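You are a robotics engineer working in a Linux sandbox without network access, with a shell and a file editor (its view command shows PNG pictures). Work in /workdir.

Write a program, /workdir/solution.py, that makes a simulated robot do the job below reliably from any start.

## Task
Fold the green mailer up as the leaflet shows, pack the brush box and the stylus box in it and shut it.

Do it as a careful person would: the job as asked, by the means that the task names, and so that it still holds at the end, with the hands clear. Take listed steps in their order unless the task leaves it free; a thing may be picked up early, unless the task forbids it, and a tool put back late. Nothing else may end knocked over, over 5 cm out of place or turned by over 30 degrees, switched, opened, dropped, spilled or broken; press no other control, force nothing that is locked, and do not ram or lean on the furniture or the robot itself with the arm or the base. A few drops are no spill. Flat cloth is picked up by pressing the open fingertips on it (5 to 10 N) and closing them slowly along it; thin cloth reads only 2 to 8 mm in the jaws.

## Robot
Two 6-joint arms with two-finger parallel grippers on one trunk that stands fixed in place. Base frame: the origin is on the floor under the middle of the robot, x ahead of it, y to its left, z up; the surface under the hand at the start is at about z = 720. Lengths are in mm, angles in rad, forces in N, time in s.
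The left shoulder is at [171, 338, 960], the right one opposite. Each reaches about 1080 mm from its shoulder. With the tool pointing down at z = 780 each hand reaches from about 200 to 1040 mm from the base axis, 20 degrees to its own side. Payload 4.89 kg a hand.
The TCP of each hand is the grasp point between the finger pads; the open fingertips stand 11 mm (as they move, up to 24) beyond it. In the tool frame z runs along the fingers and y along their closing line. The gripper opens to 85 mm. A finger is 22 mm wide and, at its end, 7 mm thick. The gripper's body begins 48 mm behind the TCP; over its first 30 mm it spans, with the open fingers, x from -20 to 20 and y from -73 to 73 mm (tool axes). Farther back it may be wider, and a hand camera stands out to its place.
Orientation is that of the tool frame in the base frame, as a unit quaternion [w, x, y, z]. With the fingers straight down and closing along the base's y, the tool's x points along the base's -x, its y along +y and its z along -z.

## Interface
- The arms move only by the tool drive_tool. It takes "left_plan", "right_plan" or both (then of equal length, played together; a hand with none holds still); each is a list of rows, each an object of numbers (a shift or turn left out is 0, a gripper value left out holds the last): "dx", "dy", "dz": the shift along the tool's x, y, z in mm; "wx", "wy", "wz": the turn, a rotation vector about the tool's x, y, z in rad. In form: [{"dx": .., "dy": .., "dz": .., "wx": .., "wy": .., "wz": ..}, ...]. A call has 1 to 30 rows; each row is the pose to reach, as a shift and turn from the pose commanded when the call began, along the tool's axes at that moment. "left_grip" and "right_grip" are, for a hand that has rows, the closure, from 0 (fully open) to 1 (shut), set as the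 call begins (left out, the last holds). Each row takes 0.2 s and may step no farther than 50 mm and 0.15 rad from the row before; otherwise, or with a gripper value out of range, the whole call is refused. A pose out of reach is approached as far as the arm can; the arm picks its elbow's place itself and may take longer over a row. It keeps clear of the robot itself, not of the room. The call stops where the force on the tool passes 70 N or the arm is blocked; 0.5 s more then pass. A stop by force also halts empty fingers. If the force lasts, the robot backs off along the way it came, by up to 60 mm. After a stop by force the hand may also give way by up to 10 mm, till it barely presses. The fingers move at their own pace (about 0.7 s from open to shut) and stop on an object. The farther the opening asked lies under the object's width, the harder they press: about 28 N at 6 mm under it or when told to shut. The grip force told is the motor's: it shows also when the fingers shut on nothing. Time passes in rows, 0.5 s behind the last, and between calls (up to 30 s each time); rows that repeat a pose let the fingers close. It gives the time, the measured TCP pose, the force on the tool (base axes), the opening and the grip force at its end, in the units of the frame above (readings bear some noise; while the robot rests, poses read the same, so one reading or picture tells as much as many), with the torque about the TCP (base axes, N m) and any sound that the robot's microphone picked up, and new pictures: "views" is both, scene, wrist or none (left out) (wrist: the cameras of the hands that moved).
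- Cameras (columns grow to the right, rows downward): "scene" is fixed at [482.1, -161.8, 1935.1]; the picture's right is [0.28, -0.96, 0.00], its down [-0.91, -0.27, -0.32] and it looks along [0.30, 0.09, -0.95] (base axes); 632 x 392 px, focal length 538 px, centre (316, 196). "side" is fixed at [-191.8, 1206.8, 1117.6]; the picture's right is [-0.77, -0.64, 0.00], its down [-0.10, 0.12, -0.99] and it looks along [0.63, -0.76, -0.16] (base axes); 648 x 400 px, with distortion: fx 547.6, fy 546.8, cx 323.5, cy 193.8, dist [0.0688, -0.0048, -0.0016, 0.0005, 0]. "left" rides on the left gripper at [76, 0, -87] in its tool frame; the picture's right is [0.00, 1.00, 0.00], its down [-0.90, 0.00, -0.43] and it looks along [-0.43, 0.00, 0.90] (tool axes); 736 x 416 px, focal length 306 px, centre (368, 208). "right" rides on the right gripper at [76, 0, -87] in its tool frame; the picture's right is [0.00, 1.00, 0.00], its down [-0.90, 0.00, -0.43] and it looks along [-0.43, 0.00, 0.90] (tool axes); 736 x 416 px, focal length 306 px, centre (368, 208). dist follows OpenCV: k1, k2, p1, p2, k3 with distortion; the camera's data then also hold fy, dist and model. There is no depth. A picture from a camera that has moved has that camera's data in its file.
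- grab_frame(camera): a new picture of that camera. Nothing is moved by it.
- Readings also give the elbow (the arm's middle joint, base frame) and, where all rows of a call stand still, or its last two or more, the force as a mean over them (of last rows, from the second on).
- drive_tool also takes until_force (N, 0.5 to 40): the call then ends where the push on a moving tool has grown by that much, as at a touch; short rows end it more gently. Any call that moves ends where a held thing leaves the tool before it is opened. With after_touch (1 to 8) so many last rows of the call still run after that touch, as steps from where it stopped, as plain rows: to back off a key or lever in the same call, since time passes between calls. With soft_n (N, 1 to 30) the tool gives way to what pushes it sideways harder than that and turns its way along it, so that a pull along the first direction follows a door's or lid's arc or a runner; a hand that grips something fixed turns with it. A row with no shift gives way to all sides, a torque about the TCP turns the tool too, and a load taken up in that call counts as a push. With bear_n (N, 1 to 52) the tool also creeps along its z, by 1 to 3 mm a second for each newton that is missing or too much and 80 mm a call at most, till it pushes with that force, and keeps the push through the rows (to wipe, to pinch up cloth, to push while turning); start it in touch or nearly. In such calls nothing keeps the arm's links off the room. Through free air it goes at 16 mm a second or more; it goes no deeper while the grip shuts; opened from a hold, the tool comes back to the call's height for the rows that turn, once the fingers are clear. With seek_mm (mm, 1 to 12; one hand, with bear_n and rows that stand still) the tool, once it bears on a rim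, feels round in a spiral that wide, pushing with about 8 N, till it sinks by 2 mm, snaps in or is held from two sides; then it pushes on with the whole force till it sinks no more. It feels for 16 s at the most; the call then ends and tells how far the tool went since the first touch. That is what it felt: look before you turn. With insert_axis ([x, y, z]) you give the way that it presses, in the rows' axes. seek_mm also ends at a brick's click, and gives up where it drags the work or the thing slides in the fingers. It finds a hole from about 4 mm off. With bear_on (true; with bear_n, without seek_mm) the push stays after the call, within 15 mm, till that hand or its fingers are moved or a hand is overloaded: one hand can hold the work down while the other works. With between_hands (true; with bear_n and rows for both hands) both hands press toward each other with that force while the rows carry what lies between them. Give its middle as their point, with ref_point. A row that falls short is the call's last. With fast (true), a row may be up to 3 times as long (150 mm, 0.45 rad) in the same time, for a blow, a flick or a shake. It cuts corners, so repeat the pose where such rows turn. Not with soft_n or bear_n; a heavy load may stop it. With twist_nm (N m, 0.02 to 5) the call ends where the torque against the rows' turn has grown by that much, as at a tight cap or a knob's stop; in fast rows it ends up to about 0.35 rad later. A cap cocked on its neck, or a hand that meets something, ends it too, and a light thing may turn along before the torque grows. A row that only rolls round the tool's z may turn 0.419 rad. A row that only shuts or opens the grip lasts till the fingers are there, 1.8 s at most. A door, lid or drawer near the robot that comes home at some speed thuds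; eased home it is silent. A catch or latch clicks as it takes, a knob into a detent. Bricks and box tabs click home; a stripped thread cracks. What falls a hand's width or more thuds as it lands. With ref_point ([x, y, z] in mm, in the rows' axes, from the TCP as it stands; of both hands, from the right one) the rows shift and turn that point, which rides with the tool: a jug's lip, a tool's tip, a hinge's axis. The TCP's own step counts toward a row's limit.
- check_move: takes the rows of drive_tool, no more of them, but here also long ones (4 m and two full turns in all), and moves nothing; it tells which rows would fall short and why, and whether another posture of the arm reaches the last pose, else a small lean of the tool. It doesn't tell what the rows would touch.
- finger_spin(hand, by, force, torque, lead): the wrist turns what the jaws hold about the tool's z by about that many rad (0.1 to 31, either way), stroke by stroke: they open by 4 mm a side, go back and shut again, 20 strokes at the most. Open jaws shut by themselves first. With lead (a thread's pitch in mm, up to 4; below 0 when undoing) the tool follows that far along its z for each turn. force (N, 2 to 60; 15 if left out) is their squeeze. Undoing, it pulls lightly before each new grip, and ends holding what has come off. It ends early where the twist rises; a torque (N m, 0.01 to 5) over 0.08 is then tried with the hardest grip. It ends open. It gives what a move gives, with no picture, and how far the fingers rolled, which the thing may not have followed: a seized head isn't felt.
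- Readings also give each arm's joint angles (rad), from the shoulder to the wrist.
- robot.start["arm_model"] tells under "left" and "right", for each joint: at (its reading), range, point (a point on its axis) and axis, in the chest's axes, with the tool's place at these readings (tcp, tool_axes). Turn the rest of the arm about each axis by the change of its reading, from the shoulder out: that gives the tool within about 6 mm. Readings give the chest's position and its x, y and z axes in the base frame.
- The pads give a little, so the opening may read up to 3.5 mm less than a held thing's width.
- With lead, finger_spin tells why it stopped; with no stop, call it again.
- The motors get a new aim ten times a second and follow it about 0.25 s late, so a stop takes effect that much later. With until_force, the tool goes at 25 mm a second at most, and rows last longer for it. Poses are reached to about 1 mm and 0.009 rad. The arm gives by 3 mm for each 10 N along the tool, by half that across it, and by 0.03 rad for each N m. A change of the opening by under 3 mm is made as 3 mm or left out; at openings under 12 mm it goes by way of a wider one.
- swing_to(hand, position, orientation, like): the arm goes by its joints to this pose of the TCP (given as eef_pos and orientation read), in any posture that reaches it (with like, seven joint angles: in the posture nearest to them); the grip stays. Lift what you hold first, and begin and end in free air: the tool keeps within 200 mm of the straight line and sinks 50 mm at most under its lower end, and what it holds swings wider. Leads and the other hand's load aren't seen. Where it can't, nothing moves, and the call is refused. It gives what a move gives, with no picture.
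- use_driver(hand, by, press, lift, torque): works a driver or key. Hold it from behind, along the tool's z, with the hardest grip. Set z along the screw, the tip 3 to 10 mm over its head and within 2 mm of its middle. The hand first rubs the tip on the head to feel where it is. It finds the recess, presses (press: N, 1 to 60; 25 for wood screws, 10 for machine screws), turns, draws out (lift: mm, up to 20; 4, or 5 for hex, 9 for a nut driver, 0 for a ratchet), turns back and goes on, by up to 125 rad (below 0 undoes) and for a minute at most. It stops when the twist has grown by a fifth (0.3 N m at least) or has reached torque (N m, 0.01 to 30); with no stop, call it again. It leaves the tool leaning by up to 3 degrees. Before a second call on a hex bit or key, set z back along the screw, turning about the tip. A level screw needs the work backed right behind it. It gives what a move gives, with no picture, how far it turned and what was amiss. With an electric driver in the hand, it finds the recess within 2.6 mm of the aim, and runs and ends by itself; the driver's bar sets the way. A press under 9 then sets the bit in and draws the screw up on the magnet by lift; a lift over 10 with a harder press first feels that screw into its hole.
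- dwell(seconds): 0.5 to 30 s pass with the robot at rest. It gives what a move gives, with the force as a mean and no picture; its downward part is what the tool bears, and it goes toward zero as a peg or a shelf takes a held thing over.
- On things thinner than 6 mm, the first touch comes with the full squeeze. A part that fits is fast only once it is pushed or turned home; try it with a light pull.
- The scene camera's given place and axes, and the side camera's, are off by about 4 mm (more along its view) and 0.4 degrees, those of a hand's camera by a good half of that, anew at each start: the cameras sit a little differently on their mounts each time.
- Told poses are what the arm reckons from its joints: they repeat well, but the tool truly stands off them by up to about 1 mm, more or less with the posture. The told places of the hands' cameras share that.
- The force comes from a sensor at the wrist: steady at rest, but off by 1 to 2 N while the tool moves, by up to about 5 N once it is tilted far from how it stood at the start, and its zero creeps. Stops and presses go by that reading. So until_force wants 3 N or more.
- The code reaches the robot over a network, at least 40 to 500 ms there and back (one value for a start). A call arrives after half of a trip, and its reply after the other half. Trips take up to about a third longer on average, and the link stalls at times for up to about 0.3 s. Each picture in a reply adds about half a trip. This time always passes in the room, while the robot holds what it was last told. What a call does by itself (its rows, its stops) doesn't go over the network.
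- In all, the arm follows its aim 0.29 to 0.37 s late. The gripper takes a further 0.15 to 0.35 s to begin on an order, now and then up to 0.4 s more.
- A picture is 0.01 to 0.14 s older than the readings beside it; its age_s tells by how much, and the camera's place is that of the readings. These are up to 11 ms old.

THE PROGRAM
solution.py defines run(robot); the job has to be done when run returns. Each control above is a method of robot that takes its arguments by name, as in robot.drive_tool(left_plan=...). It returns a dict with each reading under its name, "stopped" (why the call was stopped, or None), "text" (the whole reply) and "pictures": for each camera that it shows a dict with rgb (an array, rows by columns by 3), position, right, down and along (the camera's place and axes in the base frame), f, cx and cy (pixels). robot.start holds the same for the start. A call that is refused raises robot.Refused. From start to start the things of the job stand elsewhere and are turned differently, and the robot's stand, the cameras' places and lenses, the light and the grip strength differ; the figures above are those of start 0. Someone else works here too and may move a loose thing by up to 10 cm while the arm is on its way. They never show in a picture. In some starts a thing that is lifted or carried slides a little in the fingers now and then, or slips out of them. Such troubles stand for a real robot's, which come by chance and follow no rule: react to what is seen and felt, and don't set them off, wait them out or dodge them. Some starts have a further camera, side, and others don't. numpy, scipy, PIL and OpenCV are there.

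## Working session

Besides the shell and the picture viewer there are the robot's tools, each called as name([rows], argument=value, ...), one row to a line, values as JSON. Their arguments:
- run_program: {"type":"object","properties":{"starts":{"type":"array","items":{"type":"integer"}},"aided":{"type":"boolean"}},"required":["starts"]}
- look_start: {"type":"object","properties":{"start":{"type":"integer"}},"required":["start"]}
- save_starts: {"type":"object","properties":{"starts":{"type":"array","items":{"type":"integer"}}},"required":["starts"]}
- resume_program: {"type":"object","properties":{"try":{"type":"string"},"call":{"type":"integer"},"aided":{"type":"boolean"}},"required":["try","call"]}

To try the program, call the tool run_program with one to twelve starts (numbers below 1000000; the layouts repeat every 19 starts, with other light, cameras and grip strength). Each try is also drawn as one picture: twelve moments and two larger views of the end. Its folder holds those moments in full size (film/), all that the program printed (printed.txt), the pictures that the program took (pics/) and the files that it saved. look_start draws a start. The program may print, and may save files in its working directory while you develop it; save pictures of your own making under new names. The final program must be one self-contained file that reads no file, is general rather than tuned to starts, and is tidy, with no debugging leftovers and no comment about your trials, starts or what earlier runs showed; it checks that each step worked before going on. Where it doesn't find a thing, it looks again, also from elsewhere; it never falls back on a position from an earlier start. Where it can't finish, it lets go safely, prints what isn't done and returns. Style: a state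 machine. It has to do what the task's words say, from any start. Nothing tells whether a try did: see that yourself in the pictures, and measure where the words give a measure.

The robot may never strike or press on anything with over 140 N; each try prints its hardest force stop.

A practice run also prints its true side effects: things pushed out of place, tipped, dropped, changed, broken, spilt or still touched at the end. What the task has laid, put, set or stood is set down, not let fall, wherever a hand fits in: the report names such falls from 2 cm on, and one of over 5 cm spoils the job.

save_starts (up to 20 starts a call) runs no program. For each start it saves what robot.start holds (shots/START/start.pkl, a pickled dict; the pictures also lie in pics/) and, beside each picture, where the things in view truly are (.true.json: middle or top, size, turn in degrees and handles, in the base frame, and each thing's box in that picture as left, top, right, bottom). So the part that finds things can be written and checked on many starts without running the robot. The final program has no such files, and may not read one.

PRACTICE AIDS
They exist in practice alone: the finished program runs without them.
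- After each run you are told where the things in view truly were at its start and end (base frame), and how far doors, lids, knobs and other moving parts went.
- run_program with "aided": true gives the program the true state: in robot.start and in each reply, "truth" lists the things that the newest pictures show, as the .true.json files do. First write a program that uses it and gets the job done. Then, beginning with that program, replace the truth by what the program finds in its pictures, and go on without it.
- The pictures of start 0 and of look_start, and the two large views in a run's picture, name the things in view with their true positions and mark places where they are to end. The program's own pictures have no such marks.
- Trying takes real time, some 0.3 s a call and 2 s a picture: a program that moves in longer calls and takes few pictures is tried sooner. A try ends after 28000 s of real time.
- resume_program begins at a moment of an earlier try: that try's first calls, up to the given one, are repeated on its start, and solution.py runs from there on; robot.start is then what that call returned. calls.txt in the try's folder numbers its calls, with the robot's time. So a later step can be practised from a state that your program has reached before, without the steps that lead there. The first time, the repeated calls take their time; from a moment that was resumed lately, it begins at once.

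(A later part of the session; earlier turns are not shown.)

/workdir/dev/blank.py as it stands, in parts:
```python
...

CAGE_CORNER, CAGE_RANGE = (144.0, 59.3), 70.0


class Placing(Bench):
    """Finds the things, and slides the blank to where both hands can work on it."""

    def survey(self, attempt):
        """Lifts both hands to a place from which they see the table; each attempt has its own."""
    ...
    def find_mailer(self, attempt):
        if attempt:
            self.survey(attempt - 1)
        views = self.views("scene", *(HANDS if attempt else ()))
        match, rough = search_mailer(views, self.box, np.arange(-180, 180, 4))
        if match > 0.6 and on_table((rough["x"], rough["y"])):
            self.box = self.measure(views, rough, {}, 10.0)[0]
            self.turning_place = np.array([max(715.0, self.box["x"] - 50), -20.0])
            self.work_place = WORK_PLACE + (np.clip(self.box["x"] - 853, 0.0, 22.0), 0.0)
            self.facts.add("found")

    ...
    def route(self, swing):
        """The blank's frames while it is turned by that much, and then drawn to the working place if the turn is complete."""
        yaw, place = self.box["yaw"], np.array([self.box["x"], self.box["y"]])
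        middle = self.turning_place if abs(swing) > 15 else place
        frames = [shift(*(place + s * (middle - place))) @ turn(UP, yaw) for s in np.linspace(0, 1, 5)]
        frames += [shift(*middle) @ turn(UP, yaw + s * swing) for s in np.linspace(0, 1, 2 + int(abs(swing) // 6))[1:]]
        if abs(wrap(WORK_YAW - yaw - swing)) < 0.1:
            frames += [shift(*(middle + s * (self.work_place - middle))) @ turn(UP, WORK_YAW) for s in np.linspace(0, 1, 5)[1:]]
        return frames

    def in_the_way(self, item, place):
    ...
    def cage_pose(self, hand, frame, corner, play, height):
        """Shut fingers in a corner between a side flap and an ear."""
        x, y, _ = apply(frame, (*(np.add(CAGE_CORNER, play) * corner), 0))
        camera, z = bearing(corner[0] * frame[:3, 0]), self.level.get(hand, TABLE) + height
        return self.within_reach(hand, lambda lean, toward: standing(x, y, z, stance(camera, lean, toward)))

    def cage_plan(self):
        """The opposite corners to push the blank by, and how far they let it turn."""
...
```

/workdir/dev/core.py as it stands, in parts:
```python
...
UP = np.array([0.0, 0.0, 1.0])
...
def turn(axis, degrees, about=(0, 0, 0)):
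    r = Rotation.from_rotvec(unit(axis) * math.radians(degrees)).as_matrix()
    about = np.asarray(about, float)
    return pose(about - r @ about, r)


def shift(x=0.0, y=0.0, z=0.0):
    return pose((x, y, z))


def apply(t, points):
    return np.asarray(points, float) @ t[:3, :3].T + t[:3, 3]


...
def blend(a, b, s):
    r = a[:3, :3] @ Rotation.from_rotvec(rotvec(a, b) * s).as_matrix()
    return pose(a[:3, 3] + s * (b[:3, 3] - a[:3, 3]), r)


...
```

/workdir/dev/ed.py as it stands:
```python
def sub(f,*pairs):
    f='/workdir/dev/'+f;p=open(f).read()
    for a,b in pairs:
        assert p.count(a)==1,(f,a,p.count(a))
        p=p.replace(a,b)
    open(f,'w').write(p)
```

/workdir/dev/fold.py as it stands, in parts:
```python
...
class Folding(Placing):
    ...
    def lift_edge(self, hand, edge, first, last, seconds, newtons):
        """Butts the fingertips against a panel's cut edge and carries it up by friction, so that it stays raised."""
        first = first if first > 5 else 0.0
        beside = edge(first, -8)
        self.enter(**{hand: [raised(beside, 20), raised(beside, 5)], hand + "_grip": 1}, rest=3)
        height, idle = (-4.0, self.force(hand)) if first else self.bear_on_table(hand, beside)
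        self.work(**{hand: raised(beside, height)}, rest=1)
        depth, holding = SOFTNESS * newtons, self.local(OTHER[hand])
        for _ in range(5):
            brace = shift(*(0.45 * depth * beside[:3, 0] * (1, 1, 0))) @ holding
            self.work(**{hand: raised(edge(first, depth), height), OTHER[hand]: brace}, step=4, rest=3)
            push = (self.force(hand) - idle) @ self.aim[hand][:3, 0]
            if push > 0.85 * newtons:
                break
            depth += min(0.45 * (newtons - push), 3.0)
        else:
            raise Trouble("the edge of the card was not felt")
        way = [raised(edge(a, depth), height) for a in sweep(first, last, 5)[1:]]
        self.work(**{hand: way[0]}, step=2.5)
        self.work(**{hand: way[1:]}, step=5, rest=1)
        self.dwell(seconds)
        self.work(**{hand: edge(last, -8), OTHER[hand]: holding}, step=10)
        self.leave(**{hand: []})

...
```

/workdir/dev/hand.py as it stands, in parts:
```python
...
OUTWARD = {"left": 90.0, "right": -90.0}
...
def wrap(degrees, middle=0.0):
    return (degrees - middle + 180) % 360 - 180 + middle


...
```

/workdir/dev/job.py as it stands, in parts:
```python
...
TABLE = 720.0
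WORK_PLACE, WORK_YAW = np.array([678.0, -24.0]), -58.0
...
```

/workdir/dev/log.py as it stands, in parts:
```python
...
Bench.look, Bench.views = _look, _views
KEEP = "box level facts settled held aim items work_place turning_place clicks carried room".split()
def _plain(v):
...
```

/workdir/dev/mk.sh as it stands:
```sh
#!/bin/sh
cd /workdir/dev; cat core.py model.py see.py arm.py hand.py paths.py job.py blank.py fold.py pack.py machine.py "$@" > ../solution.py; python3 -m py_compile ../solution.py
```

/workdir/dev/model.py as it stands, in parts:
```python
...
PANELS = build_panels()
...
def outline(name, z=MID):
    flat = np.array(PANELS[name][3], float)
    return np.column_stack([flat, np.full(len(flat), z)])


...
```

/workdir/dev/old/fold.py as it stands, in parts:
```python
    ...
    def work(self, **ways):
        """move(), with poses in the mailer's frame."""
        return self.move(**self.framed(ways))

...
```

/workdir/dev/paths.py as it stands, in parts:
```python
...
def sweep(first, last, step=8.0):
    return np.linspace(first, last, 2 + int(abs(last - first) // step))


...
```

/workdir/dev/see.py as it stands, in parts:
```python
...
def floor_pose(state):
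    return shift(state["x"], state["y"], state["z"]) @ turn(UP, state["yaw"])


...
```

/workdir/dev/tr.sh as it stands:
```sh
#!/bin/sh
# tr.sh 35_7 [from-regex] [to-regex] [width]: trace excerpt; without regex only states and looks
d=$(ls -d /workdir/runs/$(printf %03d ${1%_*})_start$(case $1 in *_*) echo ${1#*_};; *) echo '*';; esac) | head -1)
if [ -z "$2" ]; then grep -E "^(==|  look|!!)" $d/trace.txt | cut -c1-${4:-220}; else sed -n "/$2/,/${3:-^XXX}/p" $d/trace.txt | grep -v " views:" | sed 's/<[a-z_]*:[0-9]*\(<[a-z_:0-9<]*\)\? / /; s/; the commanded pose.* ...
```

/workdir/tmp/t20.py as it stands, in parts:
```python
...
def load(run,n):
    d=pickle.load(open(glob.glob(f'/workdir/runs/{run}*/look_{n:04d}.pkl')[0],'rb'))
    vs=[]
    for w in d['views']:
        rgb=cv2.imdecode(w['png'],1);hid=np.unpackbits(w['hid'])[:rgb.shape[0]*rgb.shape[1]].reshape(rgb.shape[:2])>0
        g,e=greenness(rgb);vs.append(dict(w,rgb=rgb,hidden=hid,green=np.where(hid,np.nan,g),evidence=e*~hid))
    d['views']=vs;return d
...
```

View /workdir/tmp/v.png

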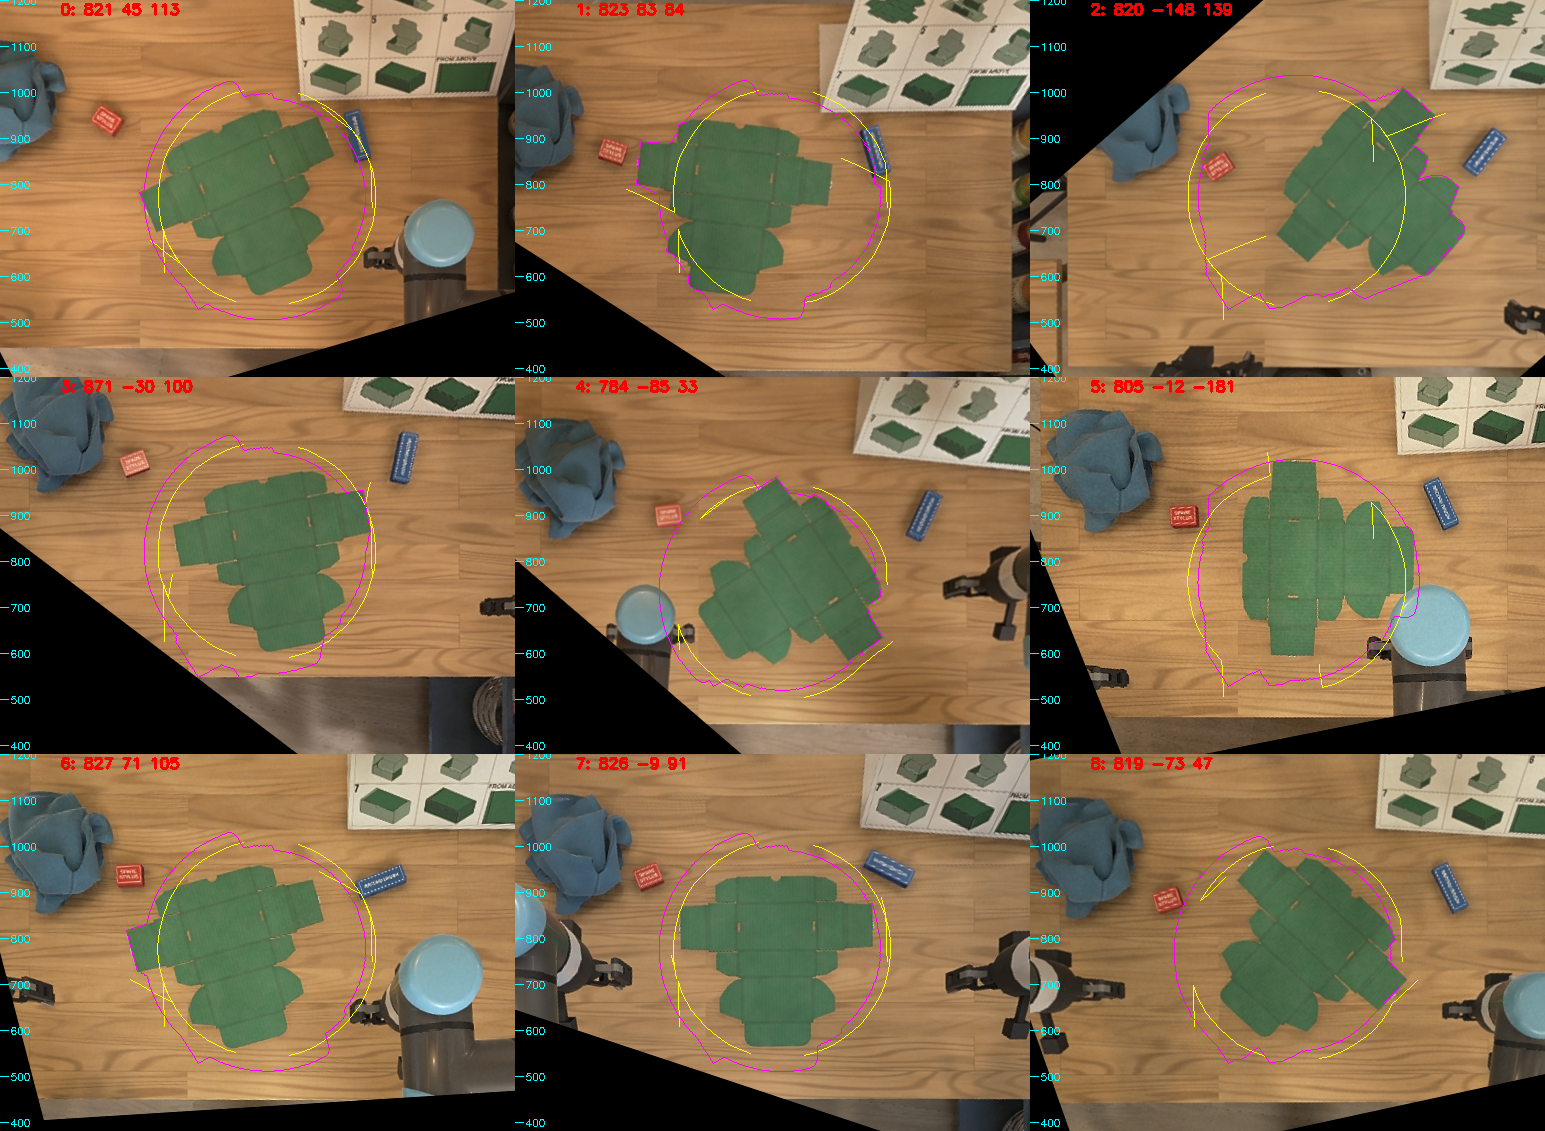

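View /workdir/tmp/v2.png

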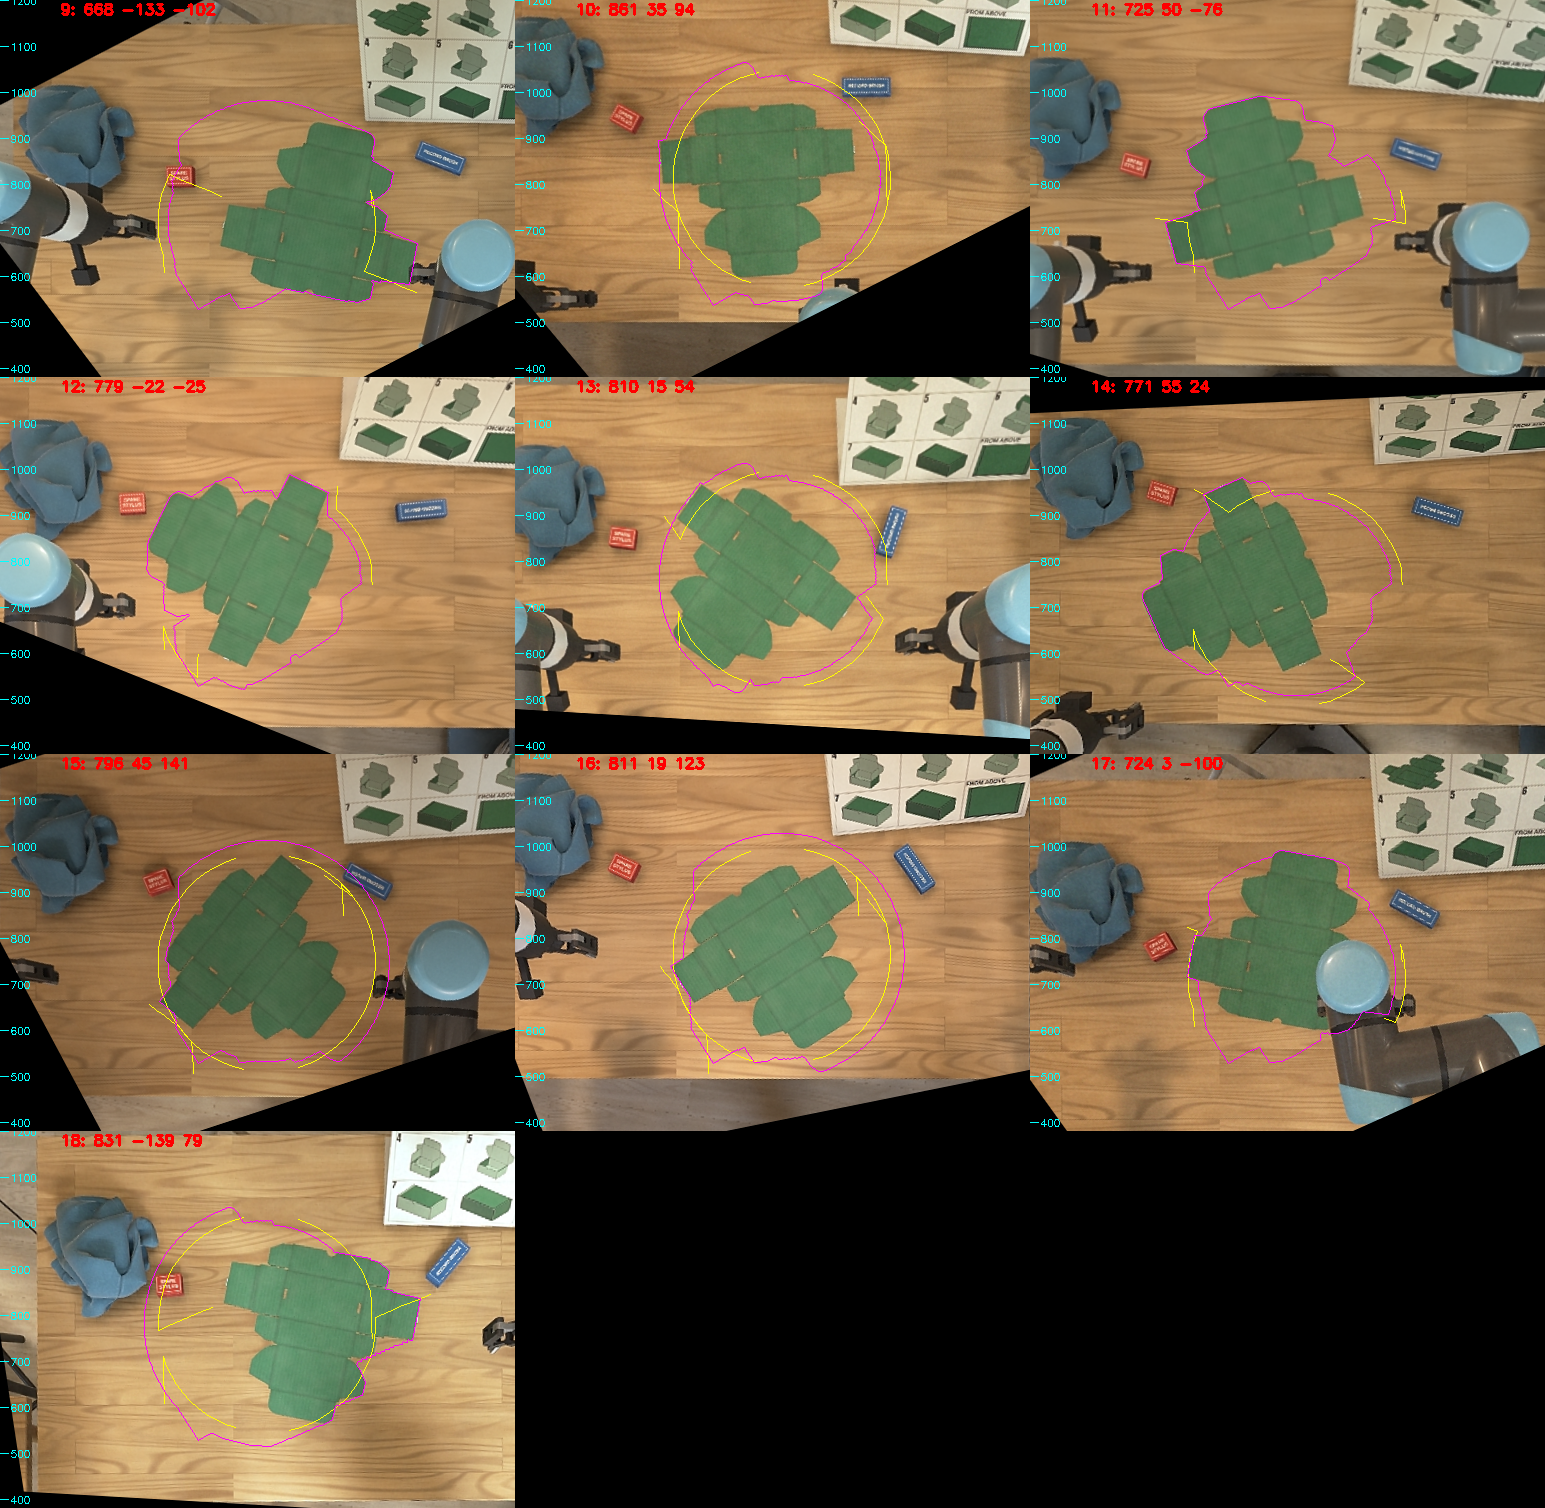

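```bash
cd /workdir/dev; grep -n "def gap_to_blank" -A14 see.py; python3 - <<'E'
exec(open('ed.py').read())
sub('blank.py',
('''CAGE_CORNER, CAGE_RANGE = (144.0, 59.3), 70.0
''','''CAGE_CORNER, CAGE_RANGE = (144.0, 59.3), 70.0


def overhang(yaw):
    """How far the blank reaches from its origin toward the robot."""
    return -min(apply(turn(UP, yaw), outline(name))[:, 0].min() for name in PANELS)
'''),
('''            self.turning_place = np.array([max(715.0, self.box["x"] - 50), -20.0])
''','''            self.lane = self.box["y"]
'''),
('''        """The blank's frames while it is turned by that much, and then drawn to the working place if the turn is complete."""
        yaw, place = self.box["yaw"], np.array([self.box["x"], self.box["y"]])
        middle = self.turning_place if abs(swing) > 15 else place
        frames = [shift(*(place + s * (middle - place))) @ turn(UP, yaw) for s in np.linspace(0, 1, 5)]
        frames += [shift(*middle) @ turn(UP, yaw + s * swing) for s in np.linspace(0, 1, 2 + int(abs(swing) // 6))[1:]]
        if abs(wrap(WORK_YAW - yaw - swing)) < 0.1:
            frames += [shift(*(middle + s * (self.work_place - middle))) @ turn(UP, WORK_YAW) for s in np.linspace(0, 1, 5)[1:]]
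        return frames
''','''        """The blank's frames while it is turned by that much.

        It is drawn near, away from the things behind it, and leaves the lane in which it lay only at the end of the turn."""
        def frame(yaw):
            x, y = self.work_place
            aside = np.interp(abs(wrap(WORK_YAW - yaw)), (0, 35), (y, self.lane))
            return shift(x + overhang(yaw) - overhang(WORK_YAW), aside) @ turn(UP, yaw)
        frames = [frame(yaw) for yaw in sweep(self.box["yaw"], self.box["yaw"] + swing, 6)]
        return [blend(floor_pose(dict(self.box, z=0.0)), frames[0], s) for s in np.linspace(0, 1, 5)] + frames[1:]
'''))
sub('log.py',('turning_place','lane'))
E
cd ..; sed -i 's/    cv2.putText(im,.%d: %.0f %.0f %.0f.%(st,b0\[.x.\],b0\[.y.\],b0\[.yaw.\])/    g.box=b0;g.find_items(0);cv2.putText(im,"%d: %s"%(st,[i.colour for i in g.obstacles()])/' tmp/sweep.py; python3 tmp/sweep.py tmp/v.png 0 1 2 3 4 5 6 7 8 & python3 tmp/sweep.py tmp/v2.png 9 10 11 12 13 14 15 16 17 18; wait
```

```text
67:def gap_to_blank(points):
68-    """How near the nearest of some points, in the mailer's frame, comes to the flat blank."""
69-    return -max(cv2.pointPolygonTest(np.float32(p[3]), (x, y), True) for p in PANELS.values() for x, y, _ in points)
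70-
71-
72-def floor_pose(state):
73-    return shift(state["x"], state["y"], state["z"]) @ turn(UP, state["yaw"])
74-
75-
76-def placed_panels(state):
77-    floor = floor_pose(state)
78-    return np.array([floor @ t for t in panel_poses(state).values()])
79-
80-
81-def first_hit(panels, eye, points, skip=None):
```

View /workdir/tmp/v.png

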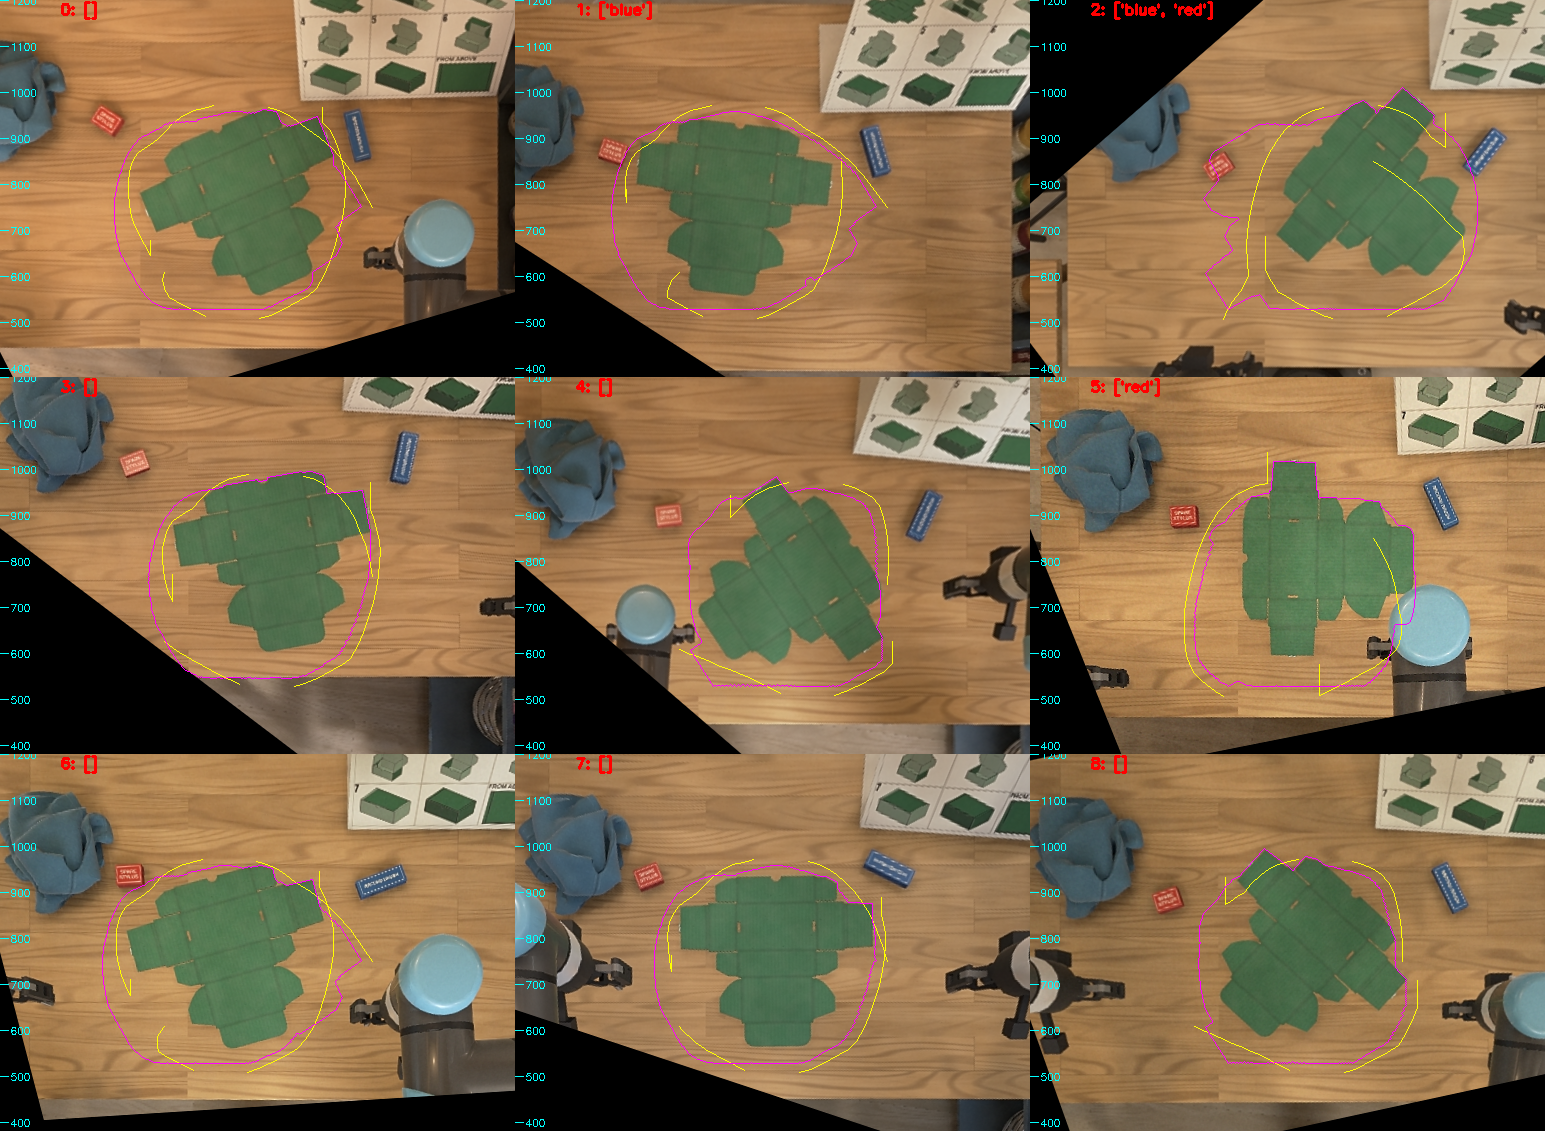

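View /workdir/tmp/v2.png

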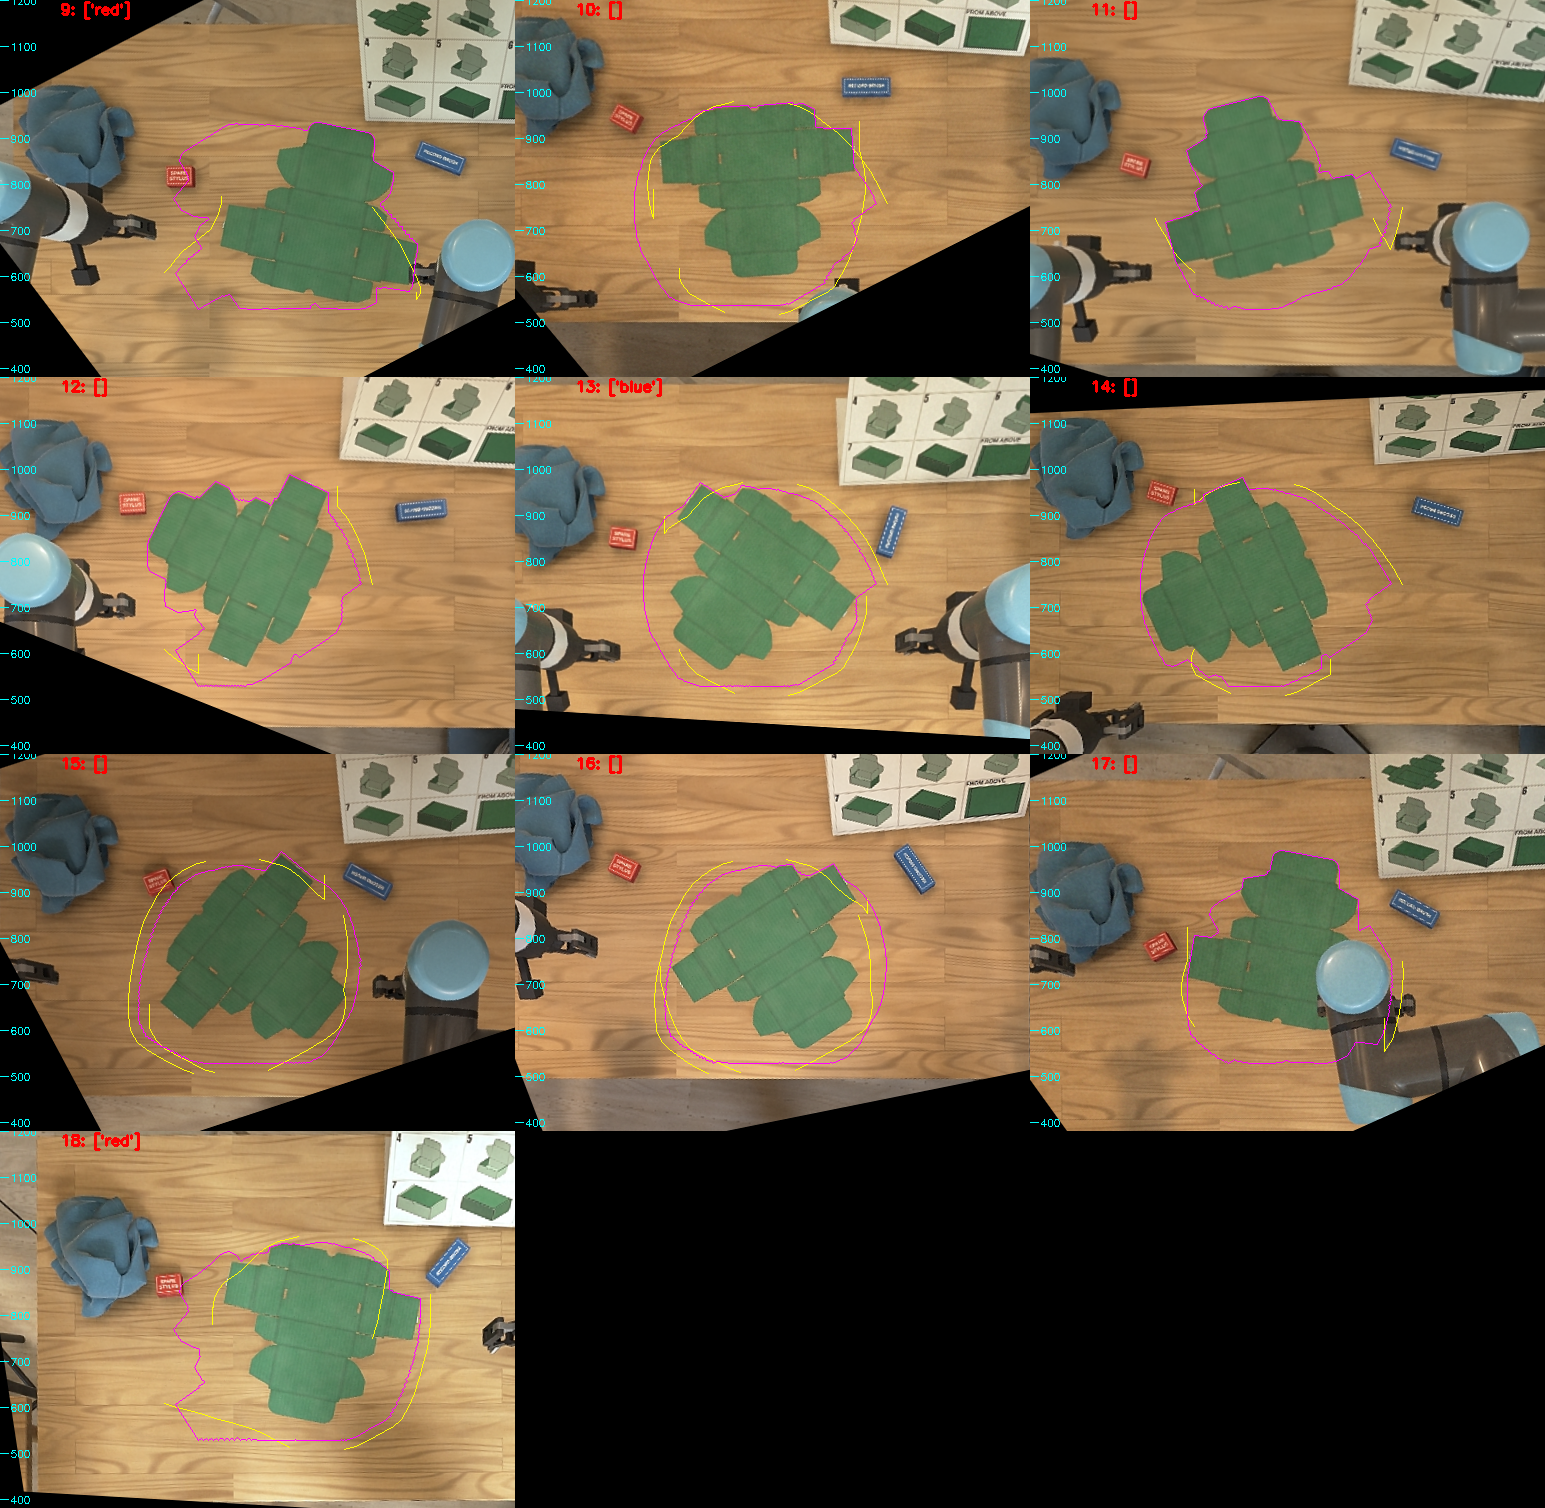

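```bash
cd /workdir/dev; python3 - <<'E'
exec(open('ed.py').read())
sub('blank.py',('self.lane = self.box["y"]','self.lane = 0.75 * self.box["y"] + 0.25 * WORK_PLACE[1]'))
sub('fold.py',('''        self.work(**{hand: way[0]}, step=2.5)
        self.work(**{hand: way[1:]}, step=5, rest=1)
''','''        self.work(**{hand: way[:3]}, step=2)
        self.work(**{hand: way[3:] or way[-1]}, step=5, rest=1)
'''))
E
(for s in 1 2 9 11 12 13 14; do python3 dry.py $s q 2>&1 | grep -E "place the|clear the way|^dry|Error|not done" | cut -c1-170; done > /tmp/a.txt &
for s in 4 5 6 15 16 17 18; do python3 dry.py $s q 2>&1 | grep -E "place the|clear the way|^dry|Error|not done" | cut -c1-170; done > /tmp/b.txt; wait); cat /tmp/a.txt /tmp/b.txt; ./mk.sh log.py
```

```text
dry 1 236 calls 772 s
place the blank call 18 right: 2/5 rows out of reach, end [ 894. -179.  854.] q [ 0.1  1.1  0.   0.7  1.8  1.6 -3.1]
place the blank call 19 right: 1/30 rows out of reach, end [ 590. -192.  854.] q [0.2 0.4 0.  1.9 2.3 1.6 0.1]
dry 2 236 calls 775 s
dry 9 227 calls 739 s
dry 11 217 calls 717 s
dry 12 219 calls 730 s
dry 13 224 calls 745 s
dry 14 225 calls 743 s
dry 4 234 calls 765 s
dry 5 228 calls 752 s
dry 6 228 calls 757 s
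dry 15 225 calls 746 s
dry 16 225 calls 748 s
dry 17 217 calls 718 s
dry 18 236 calls 772 s
```

```bash
cd /workdir/dev; python3 - <<'E'
import pickle
S=pickle.load(open('/workdir/shots/2/start.pkl','rb'))
print(S['arm_model']['right']['range'],S['arm_model']['left']['range'])
E
sed -n 1,40p fake.py | grep -n "inverse" -A16; ./tr.sh 41_2 "place the blank" "calibrate" 170 | head -24
```

```text
[[-2.96706, 2.96706], [-1.65806, 1.95477], [0.0, 0.0], [0.03491, 2.86234], [-1.15192, 4.76475], [-2.96706, 2.96706], [-3.05433, 3.05433]] [[-2.96706, 2.96706], [-1.65806, 1.95477], [0.0, 0.0], [0.03491, 2.86234], [-1.15192, 4.76475], [-2.96706, 2.96706], [-3.05433, 3.05433]]
33:    def inverse(self, goal, q):
34-        """The joint angles for a pose, reached from q without a change of posture; None where there are none."""
35-        q = np.array(q, float)
36-        for _ in range(40):
37-            t, axes, points = self.forward(q)
38-            miss = np.r_[(goal[:3, 3] - t[:3, 3]) / 300, t[:3, :3] @ rotvec(t, goal)]
39-            if np.linalg.norm(miss) < 2e-3:
40-                return q
== place the blank #1 call 12 t29
13 t34.6 place_blank:1112 L22 p[152.5 -67.5 110.5] f[ 0.7 -0.5  0.2] g0.0 R22 p[-151.9   67.2  109.5] f[0.  0.1 0.5] g0.0
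  look(0.1s) 13: x=815(+1.1) y=-143(-1.1) yaw=139(-0.5)
14 t36.8 place_blank:1112 L4 p[151.9 -67.5  45.1] f[0.1 0.2 0.2] g0.0 R4 p[-151.9   67.    44.8] f[-0.  -0.1  0.4] g0.0
  look(0.1s) 14: x=815(+2.4) y=-143(-1.0) yaw=139(-0.8)
15 t38.5 place_blank:1118 L1 p[151.8 -67.1   8.5] f[ 0.3 -0.5 -0.1] g0.0 R1 p[-152.3   67.1    8. ] f[ 0.2 -0.6  0.4] g0.0
16 t41.1 feel_table:1102 L11 p[151.6 -67.3  -0.8] f[0.6 0.2 0.7] g0.0 STOP row 9 (left hand): the force on the tool changed by as much as was asked
17 t43.5 feel_table:1102 R11 p[-152.3   67.5   -0.8] f[ 0.3 -0.7  0.7] g0.0 STOP row 8 (right hand): the force on the tool changed by as much as was asked
18 t45.2 place_blank:1125 L4 p[145.9 -61.4  -0.1] f[ 3.  -2.4  5.3] g0.0 R4 p[-145.6   60.2    0. ] f[-0.2  1.1  3.6] g0.0
19 t52.2 place_blank:1126 L30 p[265.5  -4.9   0.1] f[ 1.6 -3.   6.9] g0.0 R30 p[ -29.  -119.     0.6] f[0.7 2.5 5.6] g0.0
20 t54.1 place_blank:1128 L5 p[152.1 -67.4 110.4] f[ 0.1 -0.3  0.4] g0.0 R5 p[-152.4   66.7  111.8] f[-0.1 -1.5  1.4] g0.0
  look(0.1s) 20: x=767(+2.1) y=-19(+0.0) yaw=-179(-0.4)
== place the blank #2 call 20 t54
21 t60.9 place_blank:1112 L27 p[-151.6  -67.2  110.8] f[ 1.  -0.2  0.5] g0.0 R27 p[152.   66.8 109.5] f[-0.1  0.   0.3] g0.0
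  look(0.1s) 21: x=767(-0.9) y=-19(+1.3) yaw=-179(-0.0)
22 t63.1 place_blank:1112 L4 p[-152.1  -67.2   44.8] f[ 0.3 -0.4  0.5] g0.0 R4 p[151.7  67.6  45.3] f[ 0.4 -0.9  1.2] g0.0
  look(0.1s) 22: x=767(-1.2) y=-19(+1.8) yaw=-179(+0.1)
23 t64.8 place_blank:1118 L1 p[-151.8  -68.    10.2] f[ 0.1 -0.4  0.2] g0.0 R1 p[152.1  67.5   8.1] f[ 0.4 -0.8  0.4] g0.0
24 t66.8 place_blank:1125 L5 p[-145.9  -61.8    0.4] f[-1.9 -1.4  4.3] g0.0 R5 p[145.4  60.9   0.1] f[1.9 2.4 6.4] g0.0
25 t73.8 place_blank:1126 L30 p[   7.1 -155.5   -0. ] f[-4.1 -0.8  6.3] g0.0 R30 p[-15.7 160.2   0. ] f[4.1 1.3 5.8] g0.0
26 t79.9 place_blank:1126 L26 p[214.5 -91.1  -0. ] f[-2.3 -2.1  5.9] g0.0 R26 p[-39.7  98.8  -0.2] f[-4.7  1.3  4.7] g0.0
27 t81.8 place_blank:1128 L5 p[-152.   -67.4  110.4] f[-0.2  0.5 -0.7] g0.0 R5 p[151.7  67.6 110.3] f[-0.8  0.5 -0.3] g0.0
  look(0.1s) 27: x=686(-1.1) y=-19(-2.2) yaw=-60(+0.3)
== calibrate the cameras #1 call 27 t82
```

```bash
cd /workdir/dev; python3 - <<'E'
exec(open('ed.py').read())
sub('blank.py',('''self.level.get(hand, TABLE) + height
        return self.within''','''self.level.get(hand, TABLE) + height
        if hand == "right":
            camera = min(wrap(camera, OUTWARD[hand]), ROLL_LIMIT)
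        return self.within'''),
('CAGE_CORNER, CAGE_RANGE = (144.0, 59.3), 70.0\n','CAGE_CORNER, CAGE_RANGE = (144.0, 59.3), 70.0\nROLL_LIMIT = -4.0\n'))
E
python3 dry.py 2 q | cut -c1-170; ./mk.sh log.py
```

```text
lift the lid call 31 right: forearm end at 832
lift the lid call 35 right: forearm end at 832
lift the lid call 38 right: forearm end at 832
fold the front wall call 57: arms (20, 3, 3, 13)
fold the front wall call 58: arms (25, 3, 3, 0)
the mailer is folded, packed and shut
dry 2 235 calls 774 s
```

run_program(starts=[30,31,32,33,34,35,36,37,39,40], aided=true)

```text
start 30: the program ran to its end; ended at 878 s after 274 calls; force stops 0; side effects: none; picture: runs/047_start30/film.png
truly, at the start (base frame, mm): green mailer middle [716.0, 53.0, 721.0], turned -75.0 degrees; brush box middle [855.0, -270.0, 729.0], turned 71.0 degrees; green mailer inside top [720.0, 54.0, 723.0], turned -75.0 degrees; stylus box middle [830.0, 330.0, 729.0], turned -107.0 degrees; green mailer left inner wall middle [670.0, 229.0, 721.0], turned to -0.0 degrees (shut 90.0, open 0.0); green mailer left wall top middle [678.0, 198.0, 721.0], turned to -0.0 degrees (shut 90.0, open 0.0); green mailer left outer wall middle [686.0, 167.0, 721.0], turned to -0.0 degrees (shut 90.0, open 0.0); green mailer left front ear middle [612.0, 137.0, 721.0], turned to -0.0 degrees (shut 90.0, open 0.0); green mailer left back ear middle [765.0, 177.0, 721.0], turned to 0.0 degrees (shut 90.0, open 0.0); green mailer front wall middle [638.0, 33.0, 721.0], turned to 0.0 degrees (shut 90.0, open 0.0); green mailer right inner wall middle [762.0, -122.0, 721.0], turned to -0.0 degrees (shut 90.0, open 0.0); green mailer left lid wing middle [846.0, 189.0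, 721.0], turned to 0.0 degrees (shut 90.0, open 0.0); green mailer right wall top middle [754.0, -92.0, 721.0], turned to -0.0 degrees (shut 90.0, open 0.0); green mailer right front ear middle [666.0, -71.0, 721.0], turned to -0.0 degrees (shut 90.0, open 0.0); green mailer back wall middle [794.0, 74.0, 721.0], turned to -0.0 degrees (shut 90.0, open 0.0); green mailer right outer wall middle [746.0, -60.0, 721.0], turned to -0.0 degrees (shut 90.0, open 0.0)
truly, at the end (base frame, mm): green mailer middle [666.0, -26.0, 721.0], turned -57.0 degrees; brush box middle [692.0, -12.0, 732.0], turned 123.0 degrees; green mailer inside top [669.0, -23.0, 723.0], turned -57.0 degrees; stylus box middle [653.0, -32.0, 732.0], turned -56.0 degrees; green mailer right wall top middle [713.0, -97.0, 779.0], turned to 94.6 degrees (shut 90.0, open 0.0); green mailer left wall top middle [619.0, 45.0, 779.0], turned to 93.7 degrees (shut 90.0, open 0.0); green mailer right lid wing middle [709.0, -90.0, 757.0], turned to 88.9 degrees (shut 90.0, open 0.0); green mailer right front ear middle [688.0, -113.0, 749.0], turned to 89.4 degrees (shut 90.0, open 0.0); green mailer left lid wing middle [623.0, 39.0, 757.0], turned to 88.9 degrees (shut 90.0, open 0.0); green mailer left front ear middle [594.0, 29.0, 749.0], turned to 89.4 degrees (shut 90.0, open 0.0); green mailer right outer wall middle [715.0, -99.0, 751.0], turned to 89.5 degrees (shut 90.0, open 0.0); green mailer right inner wall middle [711.0, -93.0, 751.0], turned to 84.7 degrees (shut 90.0, open 0.0); green mailer left outer wall middle [617.0, 48.0, 751.0], turned to 89.5 degrees (shut 90.0, open 0.0); green mailer lid middle [666.0, -25.0, 778.0], turned to 90.3 degrees (shut 90.0, open 0.0); green mailer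 left inner wall middle [621.0, 42.0, 751.0], turned to 85.6 degrees (shut 90.0, open 0.0); green mailer right back ear middle [736.0, -81.0, 749.0], turned to 89.5 degrees (shut 90.0, open 0.0)
truly, parts that move: green mailer left inner wall turns from 90 (shut) to 0 (open) degrees: -0 at the start, -0 to 109.4 on the way, 85.6 at the end; green mailer left wall top turns from 90 (shut) to 0 (open) degrees: -0 at the start, -0 to 95.1 on the way, 93.7 at the end; green mailer left outer wall turns from 90 (shut) to 0 (open) degrees: -0 at the start, -0 to 90.5 on the way, 89.5 at the end; green mailer left front ear turns from 90 (shut) to 0 (open) degrees: -0 at the start, -42.1 to 155.9 on the way, 89.4 at the end; green mailer left back ear turns from 90 (shut) to 0 (open) degrees: 0 at the start, -23.1 to 152 on the way, 89.5 at the end; green mailer front wall turns from 90 (shut) to 0 (open) degrees: 0 at the start, 0 to 150.3 on the way, 89.2 at the end; green mailer right inner wall turns from 90 (shut) to 0 (open) degrees: -0 at the start, -0 to 108.8 on the way, 84.7 at the end; green mailer left lid wing turns from 90 (shut) to 0 (open) degrees: 0 at the start, -1 to 91.6 on the way, 88.9 at the end
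DONE
t877 fmax38 repeats: {}

start 31: the program ran to its end; ended at 825 s after 281 calls; force stops 0; side effects: none; picture: runs/047_start31/film.png
truly, at the start (base frame, mm): green mailer middle [788.0, -26.0, 721.0], turned -25.0 degrees; brush box middle [920.0, -356.0, 729.0], turned 96.0 degrees; green mailer inside top [790.0, -23.0, 723.0], turned -25.0 degrees; stylus box middle [930.0, 267.0, 729.0], turned -86.0 degrees; green mailer left lid wing middle [766.0, 160.0, 721.0], turned to 0.0 degrees (shut 90.0, open 0.0); green mailer left back ear middle [724.0, 91.0, 721.0], turned to 0.0 degrees (shut 90.0, open 0.0); green mailer tuck flap middle [887.0, 187.0, 721.0], turned to -0.0 degrees (shut 90.0, open 0.0); sandwich press switch middle [770.0, -759.0, 928.0], turned to -7.0 degrees (shut -7.0, open 7.0); green mailer lid middle [855.0, 118.0, 721.0], turned to -0.0 degrees (shut 90.0, open 0.0); green mailer left inner wall middle [624.0, 50.0, 721.0], turned to -0.0 degrees (shut 90.0, open 0.0); green mailer left wall top middle [652.0, 37.0, 721.0], turned to -0.0 degrees (shut 90.0, open 0.0); green mailer left outer wall middle [681.0, 23.0, 721.0], turned to -0.0 degrees (shut 90.0, open 0.0); blue shorts middle [976.0, 433.0, 752.0], its own corners (two of the hem, then the upper outer ends) [[963.0, 387.0, 721.0], [1089.0, 399.0, 721.0], [1094.0, 507.0, 726.0], [963.0, 533.0, 723.0]], the middle of its top edge [1053.0, 458.0, 721.0], 18% lying open; green mailer back wall middle [822.0, 47.0, 721.0], turned to -0.0 degrees (shut 90.0, open 0.0)
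truly, at the end (base frame, mm): green mailer middle [683.0, -21.0, 721.0], turned -59.0 degrees; brush box middle [708.0, -8.0, 732.0], turned -59.0 degrees; green mailer inside top [686.0, -19.0, 723.0], turned -59.0 degrees; stylus box middle [667.0, -30.0, 732.0], turned -56.0 degrees; green mailer left wall top middle [638.0, 52.0, 779.0], turned to 93.7 degrees (shut 90.0, open 0.0); green mailer right wall top middle [727.0, -94.0, 779.0], turned to 94.5 degrees (shut 90.0, open 0.0); green mailer left lid wing middle [643.0, 45.0, 758.0], turned to 88.8 degrees (shut 90.0, open 0.0); green mailer right lid wing middle [723.0, -87.0, 758.0], turned to 88.8 degrees (shut 90.0, open 0.0); green mailer left front ear middle [613.0, 36.0, 749.0], turned to 89.4 degrees (shut 90.0, open 0.0); green mailer right front ear middle [702.0, -109.0, 749.0], turned to 89.4 degrees (shut 90.0, open 0.0); green mailer left outer wall middle [637.0, 54.0, 751.0], turned to 89.5 degrees (shut 90.0, open 0.0); green mailer right outer wall middle [729.0, -97.0, 751.0], turned to 89.5 degrees (shut 90.0, open 0.0); green mailer left inner wall middle [640.0, 48.0, 751.0], turned to 85.6 degrees (shut 90.0, open 0.0); green mailer right inner wall middle [725.0, -91.0, 751.0], turned to 84.8 degrees (shut 90.0, open 0.0); green mailer lid middle [683.0, -21.0, 779.0], turned to 89.6 degrees (shut 90.0, open 0.0); green mailer left back ear middle [663.0, 66.0, 749.0], turned to 89.5 degrees (shut 90.0, open 0.0)
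truly, parts that move: green mailer left lid wing turns from 90 (shut) to 0 (open) degrees: 0 at the start, -0.9 to 92.1 on the way, 88.8 at the end; green mailer left back ear turns from 90 (shut) to 0 (open) degrees: 0 at the start, -22.4 to 152.2 on the way, 89.5 at the end; green mailer tuck flap turns from 90 (shut) to 0 (open) degrees: -0 at the start, -0 to 118.1 on the way, 90 at the end; sandwich press switch turns from -7 (shut) to 7 (open) degrees: -7 at the start, -7 to -7 on the way, -7 at the end; green mailer lid turns from 90 (shut) to 0 (open) degrees: -0 at the start, -58.6 to 89.6 on the way, 89.6 at the end; green mailer left inner wall turns from 90 (shut) to 0 (open) degrees: -0 at the start, -0 to 109.4 on the way, 85.6 at the end; green mailer left wall top turns from 90 (shut) to 0 (open) degrees: -0 at the start, -0 to 94.1 on the way, 93.7 at the end; green mailer left outer wall turns from 90 (shut) to 0 (open) degrees: -0 at the start, -0 to 90.5 on the way, 89.5 at the end
DONE
t825 fmax38 repeats: {'lift the front wall': 2}

start 32: the program ran to its end; ended at 856 s after 280 calls; force stops 0; side effects: none; picture: runs/047_start32/film.png
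truly, at the start (base frame, mm): green mailer middle [816.0, 12.0, 721.0], turned 54.0 degrees; brush box middle [867.0, -259.0, 729.0], turned -18.0 degrees; green mailer inside top [813.0, 15.0, 723.0], turned 54.0 degrees; stylus box middle [857.0, 323.0, 729.0], turned -98.0 degrees; green mailer right lid wing middle [745.0, 186.0, 721.0], turned to 0.0 degrees (shut 90.0, open 0.0); green mailer tuck flap middle [627.0, 151.0, 721.0], turned to -0.0 degrees (shut 90.0, open 0.0); green mailer lid middle [688.0, 107.0, 721.0], turned to -0.0 degrees (shut 90.0, open 0.0); green mailer right back ear middle [816.0, 146.0, 721.0], turned to 0.0 degrees (shut 90.0, open 0.0); green mailer left inner wall middle [709.0, -134.0, 721.0], turned to -0.0 degrees (shut 90.0, open 0.0); green mailer left wall top middle [727.0, -109.0, 721.0], turned to -0.0 degrees (shut 90.0, open 0.0); green mailer back wall middle [751.0, 60.0, 721.0], turned to -0.0 degrees (shut 90.0, open 0.0); green mailer left outer wall middle [747.0, -83.0, 721.0], turned to -0.0 degrees (shut 90.0, open 0.0); green mailer left front ear middle [816.0, -121.0, 721.0], turned to -0.0 degrees (shut 90.0, open 0.0); green mailer left lid wing middle [629.0, 28.0, 721.0], turned to 0.0 degrees (shut 90.0, open 0.0); green mailer right wall top middle [905.0, 133.0, 721.0], turned to -0.0 degrees (shut 90.0, open 0.0); green mailer right outer wall middle [886.0, 107.0, 721.0], turned to -0.0 degrees (shut 90.0, open 0.0)
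truly, at the end (base frame, mm): green mailer middle [681.0, -21.0, 721.0], turned -58.0 degrees; brush box middle [708.0, -8.0, 732.0], turned 122.0 degrees; green mailer inside top [685.0, -19.0, 723.0], turned -58.0 degrees; stylus box middle [667.0, -27.0, 732.0], turned -58.0 degrees; green mailer left wall top middle [636.0, 52.0, 779.0], turned to 92.6 degrees (shut 90.0, open 0.0); green mailer right wall top middle [726.0, -93.0, 779.0], turned to 93.0 degrees (shut 90.0, open 0.0); green mailer left lid wing middle [641.0, 45.0, 758.0], turned to 88.9 degrees (shut 90.0, open 0.0); green mailer right lid wing middle [722.0, -86.0, 758.0], turned to 88.9 degrees (shut 90.0, open 0.0); green mailer left front ear middle [612.0, 36.0, 749.0], turned to 89.4 degrees (shut 90.0, open 0.0); green mailer right front ear middle [701.0, -109.0, 749.0], turned to 89.4 degrees (shut 90.0, open 0.0); green mailer left outer wall middle [635.0, 54.0, 751.0], turned to 89.5 degrees (shut 90.0, open 0.0); green mailer right outer wall middle [728.0, -96.0, 751.0], turned to 89.5 degrees (shut 90.0, open 0.0); green mailer left inner wall middle [638.0, 48.0, 751.0], turned to 86.7 degrees (shut 90.0, open 0.0); green mailer right inner wall middle [724.0, -90.0, 751.0], turned to 86.3 degrees (shut 90.0, open 0.0); green mailer lid middle [682.0, -21.0, 779.0], turned to 89.8 degrees (shut 90.0, open 0.0); green mailer left back ear middle [661.0, 66.0, 749.0], turned to 89.5 degrees (shut 90.0, open 0.0)
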